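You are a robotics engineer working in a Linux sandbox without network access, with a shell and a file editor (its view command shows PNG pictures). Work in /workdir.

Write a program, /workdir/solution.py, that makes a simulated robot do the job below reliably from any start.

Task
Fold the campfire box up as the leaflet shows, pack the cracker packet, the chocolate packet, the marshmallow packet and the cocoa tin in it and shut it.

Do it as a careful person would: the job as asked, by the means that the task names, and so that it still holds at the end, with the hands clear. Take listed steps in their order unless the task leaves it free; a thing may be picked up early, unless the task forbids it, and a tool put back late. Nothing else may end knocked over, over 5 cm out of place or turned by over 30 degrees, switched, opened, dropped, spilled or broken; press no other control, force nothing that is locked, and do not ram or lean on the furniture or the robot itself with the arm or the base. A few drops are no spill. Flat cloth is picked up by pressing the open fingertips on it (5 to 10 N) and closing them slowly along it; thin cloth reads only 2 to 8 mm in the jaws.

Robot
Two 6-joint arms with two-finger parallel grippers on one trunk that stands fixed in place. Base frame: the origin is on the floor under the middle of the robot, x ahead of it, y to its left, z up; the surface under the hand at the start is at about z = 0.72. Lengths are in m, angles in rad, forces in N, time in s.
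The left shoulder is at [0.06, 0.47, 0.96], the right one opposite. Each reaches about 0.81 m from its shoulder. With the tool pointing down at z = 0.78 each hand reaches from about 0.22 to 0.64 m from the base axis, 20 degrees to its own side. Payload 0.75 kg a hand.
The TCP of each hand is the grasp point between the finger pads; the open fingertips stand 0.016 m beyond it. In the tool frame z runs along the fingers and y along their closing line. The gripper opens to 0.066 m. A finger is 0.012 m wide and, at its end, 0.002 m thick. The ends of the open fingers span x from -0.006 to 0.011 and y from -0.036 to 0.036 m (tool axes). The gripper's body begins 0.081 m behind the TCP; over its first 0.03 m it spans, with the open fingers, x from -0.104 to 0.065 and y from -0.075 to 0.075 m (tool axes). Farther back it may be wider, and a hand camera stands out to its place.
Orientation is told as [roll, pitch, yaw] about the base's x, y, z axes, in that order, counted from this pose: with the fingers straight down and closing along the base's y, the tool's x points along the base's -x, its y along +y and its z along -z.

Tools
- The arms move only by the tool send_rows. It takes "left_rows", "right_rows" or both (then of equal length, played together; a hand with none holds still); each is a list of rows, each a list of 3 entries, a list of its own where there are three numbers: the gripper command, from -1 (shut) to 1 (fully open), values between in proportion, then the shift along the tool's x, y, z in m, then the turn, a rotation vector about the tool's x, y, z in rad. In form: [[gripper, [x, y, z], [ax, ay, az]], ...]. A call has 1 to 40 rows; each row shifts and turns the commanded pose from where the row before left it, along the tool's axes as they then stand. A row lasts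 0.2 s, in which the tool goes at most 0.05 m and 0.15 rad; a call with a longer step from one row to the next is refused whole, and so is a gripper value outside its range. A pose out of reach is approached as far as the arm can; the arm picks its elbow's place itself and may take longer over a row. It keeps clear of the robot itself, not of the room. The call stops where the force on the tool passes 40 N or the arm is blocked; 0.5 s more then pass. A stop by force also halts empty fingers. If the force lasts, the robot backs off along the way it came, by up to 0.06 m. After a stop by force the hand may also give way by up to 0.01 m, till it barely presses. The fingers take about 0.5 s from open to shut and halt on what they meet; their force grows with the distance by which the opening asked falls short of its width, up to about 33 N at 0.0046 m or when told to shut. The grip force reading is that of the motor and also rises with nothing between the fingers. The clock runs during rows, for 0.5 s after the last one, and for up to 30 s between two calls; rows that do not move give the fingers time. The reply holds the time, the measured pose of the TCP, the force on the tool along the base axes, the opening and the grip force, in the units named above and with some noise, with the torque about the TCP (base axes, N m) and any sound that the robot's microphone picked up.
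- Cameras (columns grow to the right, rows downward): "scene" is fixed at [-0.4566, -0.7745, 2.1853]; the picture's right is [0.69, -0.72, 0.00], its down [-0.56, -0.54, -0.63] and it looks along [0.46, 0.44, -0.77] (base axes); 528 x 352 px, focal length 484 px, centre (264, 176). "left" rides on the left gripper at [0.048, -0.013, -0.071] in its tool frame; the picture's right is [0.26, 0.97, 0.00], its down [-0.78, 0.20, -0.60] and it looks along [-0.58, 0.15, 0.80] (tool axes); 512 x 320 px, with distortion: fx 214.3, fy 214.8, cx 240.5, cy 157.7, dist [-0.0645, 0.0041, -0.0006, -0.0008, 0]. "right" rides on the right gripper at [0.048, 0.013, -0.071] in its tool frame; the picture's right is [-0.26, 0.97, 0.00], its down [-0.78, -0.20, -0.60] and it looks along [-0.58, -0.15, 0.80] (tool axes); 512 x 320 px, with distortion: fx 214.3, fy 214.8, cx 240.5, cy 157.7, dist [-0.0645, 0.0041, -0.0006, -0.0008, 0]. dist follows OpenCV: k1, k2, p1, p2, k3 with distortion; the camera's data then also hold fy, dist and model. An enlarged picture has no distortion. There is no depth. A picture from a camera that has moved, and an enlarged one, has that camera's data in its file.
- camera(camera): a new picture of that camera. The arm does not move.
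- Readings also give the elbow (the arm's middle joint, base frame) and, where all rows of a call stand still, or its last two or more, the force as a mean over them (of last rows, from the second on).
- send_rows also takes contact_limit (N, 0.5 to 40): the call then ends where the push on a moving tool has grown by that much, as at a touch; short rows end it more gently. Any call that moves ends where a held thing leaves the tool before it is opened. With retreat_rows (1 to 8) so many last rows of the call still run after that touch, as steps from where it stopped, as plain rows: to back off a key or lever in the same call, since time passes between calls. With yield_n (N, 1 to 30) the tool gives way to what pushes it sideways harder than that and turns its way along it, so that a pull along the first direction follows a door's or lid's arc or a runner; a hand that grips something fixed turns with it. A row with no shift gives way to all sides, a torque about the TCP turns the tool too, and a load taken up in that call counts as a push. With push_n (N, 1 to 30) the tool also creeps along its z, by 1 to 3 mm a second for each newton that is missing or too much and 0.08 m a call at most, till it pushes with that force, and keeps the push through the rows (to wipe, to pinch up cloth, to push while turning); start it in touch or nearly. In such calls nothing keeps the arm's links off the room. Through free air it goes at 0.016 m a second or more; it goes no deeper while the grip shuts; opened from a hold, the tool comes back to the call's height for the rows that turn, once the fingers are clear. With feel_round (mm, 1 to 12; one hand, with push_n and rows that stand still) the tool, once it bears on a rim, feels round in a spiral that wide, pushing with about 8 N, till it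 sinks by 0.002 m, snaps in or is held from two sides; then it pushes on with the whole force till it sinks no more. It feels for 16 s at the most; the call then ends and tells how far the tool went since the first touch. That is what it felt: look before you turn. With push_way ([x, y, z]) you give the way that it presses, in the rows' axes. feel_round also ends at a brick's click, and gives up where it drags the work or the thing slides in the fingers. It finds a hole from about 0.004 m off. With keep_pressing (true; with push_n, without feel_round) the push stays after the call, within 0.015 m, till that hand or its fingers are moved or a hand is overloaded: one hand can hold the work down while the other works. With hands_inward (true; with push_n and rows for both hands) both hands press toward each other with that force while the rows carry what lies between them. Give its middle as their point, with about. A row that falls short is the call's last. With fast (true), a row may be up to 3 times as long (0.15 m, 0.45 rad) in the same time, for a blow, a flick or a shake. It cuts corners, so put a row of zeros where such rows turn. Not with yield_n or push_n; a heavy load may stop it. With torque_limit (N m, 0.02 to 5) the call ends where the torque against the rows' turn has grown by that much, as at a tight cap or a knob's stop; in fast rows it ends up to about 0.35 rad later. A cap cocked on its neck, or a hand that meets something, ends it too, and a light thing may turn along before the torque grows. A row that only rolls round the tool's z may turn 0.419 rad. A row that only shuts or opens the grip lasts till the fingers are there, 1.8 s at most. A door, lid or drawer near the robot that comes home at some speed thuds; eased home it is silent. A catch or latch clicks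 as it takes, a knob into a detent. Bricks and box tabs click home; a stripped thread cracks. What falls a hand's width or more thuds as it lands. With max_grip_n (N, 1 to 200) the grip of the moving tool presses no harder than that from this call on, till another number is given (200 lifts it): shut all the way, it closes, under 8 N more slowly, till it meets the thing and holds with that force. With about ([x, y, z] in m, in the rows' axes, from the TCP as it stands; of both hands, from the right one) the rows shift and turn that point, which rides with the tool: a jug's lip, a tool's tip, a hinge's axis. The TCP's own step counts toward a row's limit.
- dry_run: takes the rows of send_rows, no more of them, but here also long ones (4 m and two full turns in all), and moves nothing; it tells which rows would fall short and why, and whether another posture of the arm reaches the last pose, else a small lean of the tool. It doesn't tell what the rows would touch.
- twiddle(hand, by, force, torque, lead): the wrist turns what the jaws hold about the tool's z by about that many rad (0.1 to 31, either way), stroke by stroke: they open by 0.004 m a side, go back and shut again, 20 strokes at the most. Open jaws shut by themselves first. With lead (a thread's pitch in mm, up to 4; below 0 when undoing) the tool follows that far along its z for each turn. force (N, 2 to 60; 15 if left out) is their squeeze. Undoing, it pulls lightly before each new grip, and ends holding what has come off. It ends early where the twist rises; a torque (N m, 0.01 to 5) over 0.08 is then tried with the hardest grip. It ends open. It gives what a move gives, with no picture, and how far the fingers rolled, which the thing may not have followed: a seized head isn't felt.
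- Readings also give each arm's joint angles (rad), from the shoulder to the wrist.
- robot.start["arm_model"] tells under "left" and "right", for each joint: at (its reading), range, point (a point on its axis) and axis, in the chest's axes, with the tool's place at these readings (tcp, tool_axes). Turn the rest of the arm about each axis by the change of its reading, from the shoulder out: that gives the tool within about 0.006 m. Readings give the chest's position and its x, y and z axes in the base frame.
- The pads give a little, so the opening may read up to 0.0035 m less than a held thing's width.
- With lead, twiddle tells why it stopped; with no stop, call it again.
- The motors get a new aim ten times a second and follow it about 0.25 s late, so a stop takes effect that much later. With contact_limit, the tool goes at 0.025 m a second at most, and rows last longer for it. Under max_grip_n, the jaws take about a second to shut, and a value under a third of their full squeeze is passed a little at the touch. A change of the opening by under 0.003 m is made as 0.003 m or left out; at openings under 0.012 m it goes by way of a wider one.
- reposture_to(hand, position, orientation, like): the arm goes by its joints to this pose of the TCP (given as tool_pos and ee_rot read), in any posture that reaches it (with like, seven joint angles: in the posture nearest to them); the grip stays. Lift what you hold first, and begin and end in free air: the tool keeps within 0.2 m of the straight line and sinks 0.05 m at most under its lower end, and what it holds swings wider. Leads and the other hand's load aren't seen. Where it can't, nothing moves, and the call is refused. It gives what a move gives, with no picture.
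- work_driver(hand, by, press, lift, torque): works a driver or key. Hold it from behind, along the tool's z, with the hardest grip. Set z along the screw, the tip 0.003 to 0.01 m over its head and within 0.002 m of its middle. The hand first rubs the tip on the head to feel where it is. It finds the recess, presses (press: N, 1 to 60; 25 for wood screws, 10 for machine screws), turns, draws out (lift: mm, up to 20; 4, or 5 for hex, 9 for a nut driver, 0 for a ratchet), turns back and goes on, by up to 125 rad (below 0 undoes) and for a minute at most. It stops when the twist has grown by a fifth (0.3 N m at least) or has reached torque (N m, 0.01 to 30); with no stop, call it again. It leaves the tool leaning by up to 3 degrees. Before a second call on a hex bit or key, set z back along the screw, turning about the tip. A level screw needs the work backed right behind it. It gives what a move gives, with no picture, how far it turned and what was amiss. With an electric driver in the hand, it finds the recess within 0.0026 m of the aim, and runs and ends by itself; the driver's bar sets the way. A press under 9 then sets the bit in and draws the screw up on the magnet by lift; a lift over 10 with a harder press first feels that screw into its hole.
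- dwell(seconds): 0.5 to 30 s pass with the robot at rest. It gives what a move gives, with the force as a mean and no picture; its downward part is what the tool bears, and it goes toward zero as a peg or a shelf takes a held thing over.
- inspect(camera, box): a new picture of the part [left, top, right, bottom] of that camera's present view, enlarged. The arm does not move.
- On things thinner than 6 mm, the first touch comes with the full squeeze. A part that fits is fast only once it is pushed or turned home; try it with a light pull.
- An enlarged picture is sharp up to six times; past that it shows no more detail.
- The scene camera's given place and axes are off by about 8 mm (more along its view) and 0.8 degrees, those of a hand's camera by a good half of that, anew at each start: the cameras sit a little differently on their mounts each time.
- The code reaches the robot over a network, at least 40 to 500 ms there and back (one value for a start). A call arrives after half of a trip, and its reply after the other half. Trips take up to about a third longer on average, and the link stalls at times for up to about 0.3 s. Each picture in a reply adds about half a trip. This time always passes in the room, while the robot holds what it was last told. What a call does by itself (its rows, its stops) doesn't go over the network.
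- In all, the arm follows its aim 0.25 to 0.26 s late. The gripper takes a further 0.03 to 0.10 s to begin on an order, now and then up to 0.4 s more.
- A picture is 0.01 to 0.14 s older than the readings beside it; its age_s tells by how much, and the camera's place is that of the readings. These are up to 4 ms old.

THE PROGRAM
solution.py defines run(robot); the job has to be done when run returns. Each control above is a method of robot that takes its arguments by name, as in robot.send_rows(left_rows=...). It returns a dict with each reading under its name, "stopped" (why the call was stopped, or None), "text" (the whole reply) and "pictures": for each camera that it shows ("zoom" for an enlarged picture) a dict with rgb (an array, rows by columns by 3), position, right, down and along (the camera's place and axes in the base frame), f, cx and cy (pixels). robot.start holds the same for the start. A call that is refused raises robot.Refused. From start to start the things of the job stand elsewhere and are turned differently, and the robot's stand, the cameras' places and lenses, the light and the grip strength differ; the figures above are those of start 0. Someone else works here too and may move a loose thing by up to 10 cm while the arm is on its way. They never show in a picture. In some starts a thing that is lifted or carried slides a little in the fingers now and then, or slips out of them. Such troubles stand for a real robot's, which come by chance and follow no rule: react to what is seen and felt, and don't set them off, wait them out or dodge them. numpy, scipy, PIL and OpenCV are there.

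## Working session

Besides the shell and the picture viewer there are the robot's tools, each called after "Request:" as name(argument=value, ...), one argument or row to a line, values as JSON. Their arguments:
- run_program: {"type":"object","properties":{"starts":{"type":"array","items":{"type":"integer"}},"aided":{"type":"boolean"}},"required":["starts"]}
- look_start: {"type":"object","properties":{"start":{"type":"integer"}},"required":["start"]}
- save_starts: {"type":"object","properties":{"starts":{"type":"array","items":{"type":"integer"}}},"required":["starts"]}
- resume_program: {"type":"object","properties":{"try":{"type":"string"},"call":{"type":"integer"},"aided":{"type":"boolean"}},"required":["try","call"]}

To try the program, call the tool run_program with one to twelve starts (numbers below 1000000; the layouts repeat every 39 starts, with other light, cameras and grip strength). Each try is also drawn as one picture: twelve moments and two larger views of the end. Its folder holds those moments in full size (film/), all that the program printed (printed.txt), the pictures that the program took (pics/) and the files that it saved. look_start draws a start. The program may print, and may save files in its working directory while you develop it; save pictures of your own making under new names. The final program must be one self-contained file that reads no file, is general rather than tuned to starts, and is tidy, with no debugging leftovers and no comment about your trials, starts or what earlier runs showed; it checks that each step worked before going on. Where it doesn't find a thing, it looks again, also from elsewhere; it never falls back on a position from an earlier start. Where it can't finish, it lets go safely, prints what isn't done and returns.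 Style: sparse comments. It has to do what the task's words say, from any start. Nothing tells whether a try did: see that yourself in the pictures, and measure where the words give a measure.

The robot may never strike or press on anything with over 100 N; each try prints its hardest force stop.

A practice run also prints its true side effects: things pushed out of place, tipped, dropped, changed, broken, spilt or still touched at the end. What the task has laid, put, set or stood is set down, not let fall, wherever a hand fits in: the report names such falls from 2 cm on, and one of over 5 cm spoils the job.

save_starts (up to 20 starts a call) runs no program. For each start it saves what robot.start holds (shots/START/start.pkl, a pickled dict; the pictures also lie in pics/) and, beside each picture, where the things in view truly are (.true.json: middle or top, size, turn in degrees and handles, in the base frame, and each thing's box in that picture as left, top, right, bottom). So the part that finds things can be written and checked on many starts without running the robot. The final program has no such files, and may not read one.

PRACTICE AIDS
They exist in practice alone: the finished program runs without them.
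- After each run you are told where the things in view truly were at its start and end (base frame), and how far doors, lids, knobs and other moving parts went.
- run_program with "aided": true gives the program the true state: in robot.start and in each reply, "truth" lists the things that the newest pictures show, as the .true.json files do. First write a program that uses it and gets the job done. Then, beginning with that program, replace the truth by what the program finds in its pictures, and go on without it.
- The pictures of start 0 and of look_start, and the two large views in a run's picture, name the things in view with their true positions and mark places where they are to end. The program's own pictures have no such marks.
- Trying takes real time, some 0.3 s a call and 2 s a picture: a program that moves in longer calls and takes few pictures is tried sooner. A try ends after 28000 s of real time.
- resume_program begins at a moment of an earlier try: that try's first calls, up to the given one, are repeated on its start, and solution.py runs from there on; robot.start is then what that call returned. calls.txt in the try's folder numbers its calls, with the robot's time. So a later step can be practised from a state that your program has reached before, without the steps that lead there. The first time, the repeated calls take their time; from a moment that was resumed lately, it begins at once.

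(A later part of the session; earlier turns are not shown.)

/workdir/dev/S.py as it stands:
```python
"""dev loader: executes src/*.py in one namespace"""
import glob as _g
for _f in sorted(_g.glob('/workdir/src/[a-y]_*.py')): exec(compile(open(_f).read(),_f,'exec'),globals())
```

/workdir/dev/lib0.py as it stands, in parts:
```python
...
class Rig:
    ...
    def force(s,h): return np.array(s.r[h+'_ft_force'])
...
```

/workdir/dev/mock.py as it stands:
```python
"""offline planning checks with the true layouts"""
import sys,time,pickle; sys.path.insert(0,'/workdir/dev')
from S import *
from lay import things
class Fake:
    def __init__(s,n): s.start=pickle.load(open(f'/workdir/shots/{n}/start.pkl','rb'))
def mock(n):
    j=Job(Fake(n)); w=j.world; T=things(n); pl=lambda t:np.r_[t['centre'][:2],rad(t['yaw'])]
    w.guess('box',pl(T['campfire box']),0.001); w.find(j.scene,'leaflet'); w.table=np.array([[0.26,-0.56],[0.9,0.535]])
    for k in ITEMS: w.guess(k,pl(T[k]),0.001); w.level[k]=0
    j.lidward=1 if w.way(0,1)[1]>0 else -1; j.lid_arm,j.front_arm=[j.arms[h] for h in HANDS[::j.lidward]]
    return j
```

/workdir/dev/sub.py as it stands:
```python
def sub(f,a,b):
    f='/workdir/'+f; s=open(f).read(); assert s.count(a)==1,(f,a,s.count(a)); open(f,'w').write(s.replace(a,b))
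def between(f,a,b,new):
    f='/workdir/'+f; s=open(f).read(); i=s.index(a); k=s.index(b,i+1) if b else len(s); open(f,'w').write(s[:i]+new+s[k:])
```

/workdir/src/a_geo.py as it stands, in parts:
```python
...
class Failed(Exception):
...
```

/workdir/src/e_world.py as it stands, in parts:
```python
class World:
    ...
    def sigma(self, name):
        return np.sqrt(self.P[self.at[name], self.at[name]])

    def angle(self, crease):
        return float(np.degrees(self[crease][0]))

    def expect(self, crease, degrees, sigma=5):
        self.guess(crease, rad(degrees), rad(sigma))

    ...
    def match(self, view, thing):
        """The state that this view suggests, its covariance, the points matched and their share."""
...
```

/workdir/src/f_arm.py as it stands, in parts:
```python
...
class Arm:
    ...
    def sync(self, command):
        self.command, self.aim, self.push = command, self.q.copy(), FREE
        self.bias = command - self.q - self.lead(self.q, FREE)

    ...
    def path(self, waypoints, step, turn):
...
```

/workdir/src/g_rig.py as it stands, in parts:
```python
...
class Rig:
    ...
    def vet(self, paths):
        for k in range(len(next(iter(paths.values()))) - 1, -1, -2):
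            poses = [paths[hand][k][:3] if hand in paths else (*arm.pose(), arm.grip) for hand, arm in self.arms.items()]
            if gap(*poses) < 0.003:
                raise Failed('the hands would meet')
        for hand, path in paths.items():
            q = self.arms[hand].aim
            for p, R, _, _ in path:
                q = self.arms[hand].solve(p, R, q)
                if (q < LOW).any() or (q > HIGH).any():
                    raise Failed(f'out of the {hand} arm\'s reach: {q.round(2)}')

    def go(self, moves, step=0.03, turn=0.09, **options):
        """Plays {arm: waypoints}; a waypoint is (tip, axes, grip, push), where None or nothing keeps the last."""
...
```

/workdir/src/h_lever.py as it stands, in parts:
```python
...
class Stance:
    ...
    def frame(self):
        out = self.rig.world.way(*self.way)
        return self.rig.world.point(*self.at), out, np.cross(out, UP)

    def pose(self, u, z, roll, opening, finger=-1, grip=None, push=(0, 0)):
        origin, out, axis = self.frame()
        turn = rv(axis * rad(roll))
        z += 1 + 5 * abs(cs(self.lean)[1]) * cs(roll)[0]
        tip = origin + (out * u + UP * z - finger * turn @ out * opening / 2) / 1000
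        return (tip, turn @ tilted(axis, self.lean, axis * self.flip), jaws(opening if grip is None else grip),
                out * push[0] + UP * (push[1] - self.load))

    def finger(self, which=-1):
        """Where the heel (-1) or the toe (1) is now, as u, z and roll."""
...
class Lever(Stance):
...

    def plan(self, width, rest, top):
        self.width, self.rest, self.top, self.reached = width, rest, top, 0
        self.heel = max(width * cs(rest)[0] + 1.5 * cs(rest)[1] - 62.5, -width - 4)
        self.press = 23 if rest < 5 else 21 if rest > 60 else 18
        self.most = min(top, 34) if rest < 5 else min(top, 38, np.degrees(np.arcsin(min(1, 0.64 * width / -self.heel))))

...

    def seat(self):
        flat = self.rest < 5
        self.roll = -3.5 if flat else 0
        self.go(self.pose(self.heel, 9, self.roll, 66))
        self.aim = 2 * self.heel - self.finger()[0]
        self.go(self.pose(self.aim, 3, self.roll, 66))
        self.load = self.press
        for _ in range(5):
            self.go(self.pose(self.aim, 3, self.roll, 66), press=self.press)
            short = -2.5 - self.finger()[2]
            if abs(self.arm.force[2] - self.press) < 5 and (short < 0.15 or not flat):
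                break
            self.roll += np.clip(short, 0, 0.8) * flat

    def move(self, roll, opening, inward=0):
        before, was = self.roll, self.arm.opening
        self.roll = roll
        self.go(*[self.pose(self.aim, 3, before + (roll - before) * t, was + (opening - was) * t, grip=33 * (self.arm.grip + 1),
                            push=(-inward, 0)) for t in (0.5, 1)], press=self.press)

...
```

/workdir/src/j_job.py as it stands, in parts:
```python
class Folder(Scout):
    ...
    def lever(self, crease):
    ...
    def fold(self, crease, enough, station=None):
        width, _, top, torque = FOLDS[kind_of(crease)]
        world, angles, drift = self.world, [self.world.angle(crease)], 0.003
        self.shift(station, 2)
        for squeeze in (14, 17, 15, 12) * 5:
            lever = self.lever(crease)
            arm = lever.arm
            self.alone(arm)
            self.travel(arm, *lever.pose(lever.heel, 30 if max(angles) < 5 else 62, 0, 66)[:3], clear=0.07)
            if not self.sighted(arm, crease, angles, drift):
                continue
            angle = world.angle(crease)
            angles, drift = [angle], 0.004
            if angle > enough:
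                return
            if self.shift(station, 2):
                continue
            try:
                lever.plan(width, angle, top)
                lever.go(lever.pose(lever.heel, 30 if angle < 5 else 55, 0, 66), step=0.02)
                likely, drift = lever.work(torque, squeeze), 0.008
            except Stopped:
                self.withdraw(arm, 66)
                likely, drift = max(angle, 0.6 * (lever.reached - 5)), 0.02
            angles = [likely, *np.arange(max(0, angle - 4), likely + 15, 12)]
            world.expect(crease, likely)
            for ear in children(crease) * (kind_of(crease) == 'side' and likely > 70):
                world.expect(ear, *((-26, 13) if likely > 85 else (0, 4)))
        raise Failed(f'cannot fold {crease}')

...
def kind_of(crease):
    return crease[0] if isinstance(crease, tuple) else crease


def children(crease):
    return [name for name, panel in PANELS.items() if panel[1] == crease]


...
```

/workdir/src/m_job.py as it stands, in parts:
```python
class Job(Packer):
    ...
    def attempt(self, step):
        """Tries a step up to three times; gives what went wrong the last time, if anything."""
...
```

```bash
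cd /workdir; python - <<'E'
import sys; sys.path.insert(0,'dev')
from sub import *
sub('src/j_job.py',"""            for ear in children(crease) * (kind_of(crease) == 'side' and likely > 70):
                world.expect(ear, *((-26, 13) if likely > 85 else (0, 4)))
""","""            if kind_of(crease) == 'side' and likely > 70:
                for ear in children(crease):
                    world.expect(ear, *((-26, 13) if likely > 85 else (0, 4)))
""")
E
grep -n '\] \* \|) \* (' src/*.py | cut -c1-190
cat > dev/passes.py <<'E'
"""one line per lever pass: seat readings and how far the crease went"""
import sys,re,glob
for d in sorted(sum((glob.glob(f'/workdir/runs/{a}*') for a in sys.argv[1:]),[])):
    cur=None; print(d.split('/')[-1])
    def flush():
        if cur and cur['seat']: print('  ',cur['n'],cur['arm'],' '.join(cur['seat']),'| heel',cur['h0'],'>',cur['h1'],'|',cur['a0'],'>',cur['max'],'>',cur['last'],cur['err'])
    for l in open(d+'/out.txt'):
        m=re.match(r'#(\d+) (\d+ )?(\S+)',l)
        if not m: continue
        ang={k:int(v) for k,v in re.findall(r'(\w+)=(-?\d+)',l) if k in('ls','rs','llw','rlw','lf','wt')}
        if m[3]=='fold': flush(); cur=dict(n=m[1],seat=[],err='',a=ang,all=[],max='',last='',a0='',h0='',h1='',arm=l.split()[3][0])
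        elif cur and m[3] in('seat','move','grip','let_go','flatten','withdraw') and not cur.get('done'):
            a=re.search(r'A\[(\S+) ([-.\d]+)',l)
            if m[3]=='seat':
                r=re.search(r'A\[\S+ \S+ (\S+)\].*F\[\S+ \S+ (\S+)\] T(\S+)',l); cur['h0']=a[1]
                if float(r[2])>14: cur['seat'].append('%s/%s/%s'%r.groups())
            if m[3]=='grip' and a and len(cur['all'])<12: cur['h1']=a[1]
            cur['all'].append(ang)
            ks={k for x in cur['all'] for k in x}
            if ks:
                k=max(ks,key=lambda k:max(abs(x.get(k,0)-cur['a'].get(k,0)) for x in cur['all']))
                cur.update(a0='%s %d'%(k,cur['a'].get(k,0)),max=max(x.get(k,0) for x in cur['all']),last=ang.get(k,0))
            if 'ERR' in l: cur['err']+=' '+m[3]+':'+('held' if 'held' in l else 'force' if 'force' in l else 'other')
        elif cur: cur['done']=1
    flush()
E
python dev/passes.py 080 074
```

```text
src/a_geo.py:80:        wrist = elbow + A2[:, 2] * FORE
src/a_geo.py:81:        return (wrist + R[:, 2] * HAND, R, np.array([self.S, self.S, elbow, wrist, wrist, wrist]),
src/a_geo.py:102:        w = p - R[:, 2] * HAND - self.S
src/b_shapes.py:9:        if np.sum(v[:, 0] * np.roll(v[:, 1], -1) - v[:, 1] * np.roll(v[:, 0], -1)) < 0:
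src/b_shapes.py:13:        out = np.c_[unit(e)[:, ::-1] * [1, -1], np.zeros(len(v))]
src/b_shapes.py:15:        self.offsets = np.r_[(out[:, :2] * v).sum(1), height, 0]
src/b_shapes.py:24:                rows += [(p + (q - p) * (k + 0.5) / count, unit(q - p), m, n) for k in range(count)]
src/b_shapes.py:29:        return (sight * self.face1).sum(1) * (sight * self.face2).sum(1) < 0
src/c_view.py:63:    uv, normal = uv[index], unit(along[index])[:, ::-1] * [1, -1]
src/c_view.py:64:    normal *= np.sign(((view.project(points[index] + outward[index] * 1e-4, camera) - uv) * normal).sum(1))[:, None]
src/c_view.py:82:            a, b, within = (np.add(v, (0, half, 0)) * (1, s, 1) / 1000 for v in (a, b, (1, 2, -8)))
src/c_view.py:96:        normal = unit(pixels(points + tangents * 1e-3, m) - uv)[:, ::-1] * [1, -1]
src/c_view.py:105:        profile = sample(bright, uv[:, None] + steps[:, None] * normal[:, None])
src/d_fit.py:67:        rise, known = edges(sample(view.rgb, uv[:, None] + steps[:, None] * normal[:, None]))
src/d_fit.py:69:        strength = rise * (rise > before) * (rise >= after) * (np.abs(steps) < reach[:, None])
src/e_world.py:6:        sigmas = {'left': arm, 'right': arm, 'scene': [0.01] * 3 + [0.012] * 3, 'jitter': [0] * 6, 'box': [0] * 3}
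src/e_world.py:8:        sigmas.update({name: [0] * 3 for name in ITEMS})
src/e_world.py:13:        self.table, self.leaflet, self.leaflet_score = np.array([[0.4, 0]] * 2), np.zeros((0, 3)), 0.004
src/e_world.py:65:        self.guess('jitter', 0, [0.0004] * 3 + [0.002] * 3 if view.hand else 0)
src/e_world.py:88:        x, P, count, share = max(tries, key=lambda t: t[2] * t[3] ** 2)
src/e_world.py:132:        ground = (looks_like('table', plan) | looks_like('box', plan)) * (1 - own) * (cv2.blur(own * 1.0, (7, 7)) > 0.1)
src/f_arm.py:50:        self.q = self.kin.ik(value('tool_pos') + TIP * R[:, 2], R, value('joint angles')[[0, 1, 3, 4, 5, 6]] * self.sign)
src/g_rig.py:41:        paths = {hand: path + path[-1:] * (count - len(path)) for hand, path in paths.items()}
src/g_rig.py:66:            with suppress(*[Slipped] * persist):
src/g_rig.py:160:        view, cube = View(self.robot.inspect(camera='scene', box=box)['pictures']['zoom']), corners([[-0.04] * 3, [0.04] * 3])
src/h_lever.py:48:        across = R[:, 1] * np.sign(R[:, 1] @ out)
src/i_scout.py:64:        world, expected, creases = self.world, self.world['box'], [crease] * (crease is not None)
src/i_scout.py:90:        points = np.vstack([solid.points * k + solid.points.mean(0) * (1 - k) for k in (0.9, 0.7, 0.4)]) @ R.T + p
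src/j_job.py:262:        self.trace({s.arm: [heel(66)] * 2})
src/k_pack.py:24:            tip = np.array([along, 0, TABLE + item.height - depth]) + R[:, 2] * [1, 1, 0] * 0.004
074_start13
   57 r -2.9/29/0.63 -2.3/25/-0.32 | heel -13.0 > -10.8 |  >  >  
   72 r -2.6/38/1.17 -2.6/25/0.39 | heel -13.1 > 0.6 | ls 0 > 33 > 12 
   100 r -2.1/21/-0.66 | heel -15.2 > -16.0 | ls 12 > 57 > 27  grip:held
   119 r -1.8/22/-0.71 | heel -16.6 > -16.1 | ls 27 > 114 > 61 
   165 r -0.2/27/-0.76 -0.2/21/-0.86 | heel -38.8 > -38.8 | ls 62 > 147 > 89 
   204 r -2.9/28/0.98 -2.6/24/0.62 | heel -10.5 > -11.5 | rs 0 > 14 > 3 
   221 r -2.6/28/0.75 -2.6/24/0.65 | heel -9.3 > -10.7 | rs 3 > 43 > 21 
   242 r -0.2/22/-0.52 | heel -14.5 > -14.4 | rs 21 > 60 > 31 
   277 r -0.2/22/-0.68 | heel -17.4 > -17.7 | rs 31 > 91 > 47  grip:held
   314 r 0.4/23/-0.68 0.2/20/-0.82 | heel -22.9 > -22.6 | rs 47 > 135 > 74 
   341 r -0.0/28/-0.89 -0.0/22/-0.47 | heel -41.8 > -41.1 | rs 74 > 147 > 95 
   425 r -3.4/31/1.13 -2.5/25/0.50 | heel -7.5 > -10.3 | wt 0 > 14 > 0 
074_start2
   76 r -3.3/33/1.32 -2.8/22/0.69 -2.5/23/-0.30 | heel -12.2 > -13.0 | ls 0 > 42 > 20 
   96 r -0.2/22/-0.62 | heel -13.6 > -14.0 | ls 20 > 65 > 32 
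   116 r -0.3/18/-0.68 | heel -20.3 > -19.4 | ls 32 > 134 > 72 
   170 r -0.2/22/-0.66 | heel -34.8 > -35.3 | ls 56 > 138 > 76 
   204 r -0.4/26/-0.63 | heel -51.2 > -51.0 | ls 76 > 137 > 78  grip:held
   237 r 0.0/25/-0.68 | heel -52.0 > -52.4 | ls 78 > 150 > 96 
   264 r -3.2/28/0.96 -2.5/24/-0.62 | heel -11.0 > -11.9 | rs 0 > 14 > 3 
   281 r -2.9/28/0.83 -2.5/22/-0.96 | heel -9.3 > -11.6 | rs 3 > 43 > 19 
   302 r 0.1/18/-0.51 | heel -11.8 > -12.4 | rs 19 > 58 > 28 
   326 r -0.3/22/-0.89 | heel -15.2 > -15.4 | rs 28 > 114 > 63 
   359 r -0.2/26/-1.24 -0.4/20/-0.53 | heel -36.7 > -36.3 | rs 63 > 139 > 77 
   391 r 0.0/24/-1.05 | heel -47.0 > -46.8 | rs 77 > 127 > 78  grip:held
   421 r -0.1/26/-1.23 | heel -52.6 > -52.0 | rs 78 > 147 > 96 
074_start3
   113 r -2.1/29/0.71 -2.1/25/0.56 | heel -6.3 > 7.9 | rs 0 > 35 > 14 
   138 r -0.7/19/-0.57 | heel -10.3 > -12.1 | rs 14 > 53 > 25 
   158 r -0.9/19/-0.71 | heel -14.4 > -14.3 | rs 25 > 68 > 34 
   187 r -0.8/21/-0.84 | heel -19.2 > -18.6 | rs 34 > 125 > 69 
074_start9
080_start1
   76 l -2.9/28/0.77 -2.4/22/0.11 | heel -11.0 > -8.7 | rs 0 > 43 > 21 
080_start27
   97 l -3.2/15/0.51 | heel -11.6 >  |  >  >   seat:force
   106 l -3.1/37/1.10 -2.3/24/0.49 | heel -13.4 > -4.1 |  >  >  
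   125 l -3.4/16/0.29 -2.6/37/1.11 -2.6/26/0.66 | heel -12.3 > -2.8 |  >  >  
080_start3
   105 r -2.3/27/0.93 | heel -11.3 > 4.9 | rs 0 > 35 > 12 
080_start38
   76 l -3.6/40/1.49 -2.8/22/0.50 -2.5/22/-1.01 | heel -12.9 > -12.7 | rs 0 > 1 > 1  move:force
   92 l -3.3/36/1.20 -2.6/25/0.52 | heel -11.6 > -11.3 | rs 1 > 2 > 1  move:force
   108 l -3.5/33/1.17 -2.5/22/-0.91 | heel -12.4 > -15.8 | rs 1 > 24 > 9 
080_start5
   78 r -3.4/30/0.86 -2.7/26/-0.57 -2.7/25/-0.54 -2.4/23/-0.96 | heel -11.1 > -11.4 | rs 0 > 36 > 18 
080_start6
   77 r -3.2/30/0.89 -2.4/25/0.55 | heel -11.0 > -9.1 | rs 0 > 32 > 14 
080_start7
   60 l -3.2/32/1.09 -2.6/22/0.44 | heel -11.9 > -10.1 |  >  >  
080_start9
   96 r -3.9/30/-0.86 -3.3/23/-0.95 -2.5/23/-0.95 | heel -13.4 > -14.1 | ls 0 > 25 > 10 
```

```bash
cd /workdir; python - <<'E'
import sys; sys.path.insert(0,'dev')
from sub import *
between('src/h_lever.py','    def seat(self):','    def move(self','''    def seat(self):
        """On a flat panel the toe lands on the table first, and the hand rolls till the heel takes the load over."""
        flat = self.rest < 5
        self.roll = -3.8 if flat else 0
        self.go(self.pose(self.heel, 9, self.roll, 66))
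        self.aim = 2 * self.heel - self.finger()[0]
        self.go(self.pose(self.aim, 3, self.roll, 66))
        self.load = self.press - 7 * flat
        for _ in range(7):
            self.go(self.pose(self.aim, 3, self.roll, 66), press=self.press)
            twist = (self.arm.torque - np.cross(TIP * self.arm.pose()[1][:, 2], self.arm.force)) @ self.frame()[2]
            if flat and twist > -0.1:
                self.roll += 0.7
            elif abs(self.arm.force[2] - self.press) < 5:
                break

''')
sub('src/h_lever.py','def plan(self, width, rest, top):','def plan(self, width, rest, top, ease=0):')
sub('src/h_lever.py','self.press = 23 if rest < 5 else 21 if rest > 60 else 18','self.press = 23 - ease if rest < 5 else 21 - ease / 2 if rest > 60 else 18')
sub('src/j_job.py',"world, angles, drift = self.world, [self.world.angle(crease)], 0.003\n","world, angles, drift, ease = self.world, [self.world.angle(crease)], 0.003, 0\n")
sub('src/j_job.py',"""                lever.plan(width, angle, top)
""","""                lever.plan(width, angle, top, ease)
""")
sub('src/j_job.py',"""                likely, drift = max(angle, 0.6 * (lever.reached - 5)), 0.02
""","""                likely, drift, ease = max(angle, 0.6 * (lever.reached - 5)), 0.02, (ease + 2) % 6
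""")
sub('src/g_rig.py',"""raise Failed(f'out of the {hand} arm\\'s reach: {q.round(2)}')""","""raise Failed(f'the {hand} arm cannot reach that far')""")
E
cat > dev/fuzz.py <<'E'
"""runs the whole job without physics, with random outcomes, to catch Python errors and planning dead ends"""
import sys,traceback,collections; sys.path.insert(0,'/workdir/dev')
from mock import *
import S
def trial(n,seed,p):
    rng=np.random.default_rng(seed); j=mock(n); w=j.world; calls=[0]; bad=lambda k=1:rng.random()<p*k
    class V:
        hand=None
        def mask(s,*a): pass
    class R:
        class Refused(Exception): pass
        def dwell(s,**k): return None
    j.robot=R(); j.take=lambda r:None; j.look=lambda arm:V(); j.overview=lambda *a:V(); w.camera=lambda *a:None
    def send(arms,rows,options):
        calls[0]+=1; fn=[f.name for f in traceback.extract_stack(limit=8)]
        for arm in arms:
            arm.q=arm.aim.copy(); arm.opening=33*(arm.grip+1); arm.force=-arm.push+rng.normal(0,2,3); arm.torque=rng.normal(0,.5,3); arm.squeeze=rng.uniform(0,20)
            if 'pick' in fn and arm.grip<-.9: arm.opening=held[0]
        if 'latch' in fn and not bad(3): j.clicks+=1
        if bad(.3):
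            for arm in arms: arm.sync(arm.q.copy())
            j.unsure|=set(arms); raise (Slipped if rng.random()<.5 else Stopped)('x')
    j.send=send; j.reset=lambda arm:j.unsure.discard(arm); held=[0]; pick0=j.pick
    def pick(name,*a): held[0]=1000*ITEMS[name].width; return pick0(name,*a)
    j.pick=pick; state={}
    def choose(view,thing,sup,least=0):
        if bad(3): return False
        fn=[f.name for f in traceback.extract_stack(limit=8)]; k=0
        if 'is_shut' in fn: k=0 if state.get('tucked') and not bad(10) else rng.integers(1,len(sup)) if state.get('tucked') or bad(5) else 1
        elif bad(5): k=rng.integers(len(sup))
        sup[k]()
        if 'fold' in fn and 'sighted' in fn:
            for c in CREASES:
                if kind_of(c) in('side','wing','flap','top') and 1<w.angle(c)<85 and w.sigma(c)[0]>.09: w.expect(c,w.angle(c)+9,1)
        if bad(): w.x[w.at[thing]]+=rng.normal(0,[.01,.01,.04])
        return True
    w.choose=choose; w.find=lambda v,t:not bad(3); j.vacant=lambda *a,**k:not bad(10)
    t0=j.tuck_flap
    def tuck_flap(s): state['tucked']=1; t0(s)
    j.tuck_flap=tuck_flap; o='%d/%d '%(n,seed)
    for name,step in STEPS.items():
        try: trouble=j.attempt(step)
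        except Exception: print(o,name); traceback.print_exc(); return
        if trouble: o+='GAVE UP %s %r'%(step.__name__,trouble); break
    print(o,calls[0],'calls',flush=True)
for n in eval(sys.argv[1]): trial(n,n+int(sys.argv[3]) if len(sys.argv)>3 else n,float(sys.argv[2]))
E
(time python dev/fuzz.py "[3,5]" 0.0 > /tmp/f1.txt 2>&1 &  python dev/fuzz.py "[27,9]" 0.02 > /tmp/f2.txt 2>&1; wait); cat /tmp/f1.txt /tmp/f2.txt
```

```text
3/3  635 calls
5/5  621 calls
27/27  657 calls
9/9  650 calls
real	0m24.973s
user	0m24.272s
sys	0m0.274s
```

```bash
cd /workdir; (python dev/fuzz.py "range(0,10)" 0.04 > /tmp/f1.txt 2>&1 &  python dev/fuzz.py "range(10,20)" 0.025 > /tmp/f2.txt 2>&1; wait); cat /tmp/f1.txt /tmp/f2.txt | cut -c1-200
```

```text
NOTE trouble tuck_ears Slipped('x')
NOTE trouble tuck_ears Slipped('x')
NOTE trouble shut Failed('the lid does not stay shut')
0/0  802 calls
1/1  705 calls
NOTE trouble survey Slipped('x')
NOTE trouble survey Stopped('x')
NOTE trouble tuck_ears Stopped('x')
NOTE trouble tuck_ears Failed('a front ear stands out')
2/2  969 calls
NOTE trouble make_room Stopped('x')
NOTE trouble make_room Stopped('x')
NOTE trouble tuck_ears Slipped('x')
NOTE trouble tuck_ears Slipped('x')
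NOTE trouble tuck_ears Failed('a back ear stands out')
3/3 GAVE UP tuck_ears Failed('a back ear stands out') 366 calls
NOTE trouble tuck_ears Failed('a front ear stands out')
NOTE trouble tuck_ears Failed('a front ear stands out')
NOTE trouble fill Slipped('x')
NOTE trouble fill Failed('the things do not lie clear of the lid')
4/4  802 calls
NOTE trouble survey Stopped('x')
NOTE trouble survey Slipped('x')
NOTE trouble tuck_ears Slipped('x')
NOTE trouble fill Stopped('x')
NOTE trouble fill Failed('the things do not lie clear of the lid')
5/5  798 calls
NOTE trouble make_room Slipped('x')
NOTE trouble raise_sides Stopped('x')
NOTE trouble tuck_ears Failed('a front ear stands out')
NOTE trouble tuck_ears Failed('a front ear stands out')
NOTE trouble tuck_ears Stopped('x')
6/6 GAVE UP tuck_ears Stopped('x') 357 calls
NOTE trouble raise_sides Slipped('x')
NOTE trouble tuck_ears Slipped('x')
NOTE trouble fill Slipped('x')
NOTE trouble fill Stopped('x')
NOTE trouble shut Failed('the lid does not stay shut')
NOTE trouble shut Stopped('x')
7/7  817 calls
NOTE trouble make_room Slipped('x')
NOTE trouble fill Failed('the things do not lie clear of the lid')
NOTE trouble shut Stopped('x')
8/8  810 calls
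NOTE trouble tuck_ears Slipped('x')
NOTE trouble fill Slipped('x')
NOTE trouble fill Failed('the things do not lie clear of the lid')
NOTE trouble fill Stopped('x')
9/9 GAVE UP fill Stopped('x') 780 calls
NOTE trouble tuck_ears Slipped('x')
NOTE trouble fill Stopped('x')
10/10  716 calls
NOTE trouble make_room Slipped('x')
NOTE trouble lock_front Failed('the box has moved')
NOTE trouble fill Stopped('x')
11/11  743 calls
NOTE trouble tuck_ears Slipped('x')
12/12  666 calls
NOTE trouble survey Stopped('x')
NOTE trouble fill Slipped('x')
NOTE trouble fill Failed('the things do not lie clear of the lid')
NOTE trouble shut Failed('the lid does not stay shut')
13/13  692 calls
NOTE trouble tuck_ears Slipped('x')
NOTE trouble fill Stopped('x')
14/14  714 calls
NOTE trouble tuck_ears Stopped('x')
NOTE trouble fill Failed('the things do not lie clear of the lid')
NOTE trouble fill Failed('the things do not lie clear of the lid')
15/15  899 calls
NOTE trouble lock_front Stopped('x')
NOTE trouble fill Slipped('x')
16/16  714 calls
NOTE trouble raise_sides Slipped('x')
NOTE trouble tuck_ears Slipped('x')
17/17  743 calls
NOTE trouble survey Stopped('x')
NOTE trouble fill Failed('the things do not lie clear of the lid')
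NOTE trouble shut Failed('the lid does not stay shut')
18/18  678 calls
NOTE trouble tuck_ears Stopped('x')
NOTE trouble crease_lid Stopped('x')
NOTE trouble fill Slipped('x')
NOTE trouble fill Failed('the things do not lie clear of the lid')
19/19  744 calls
```

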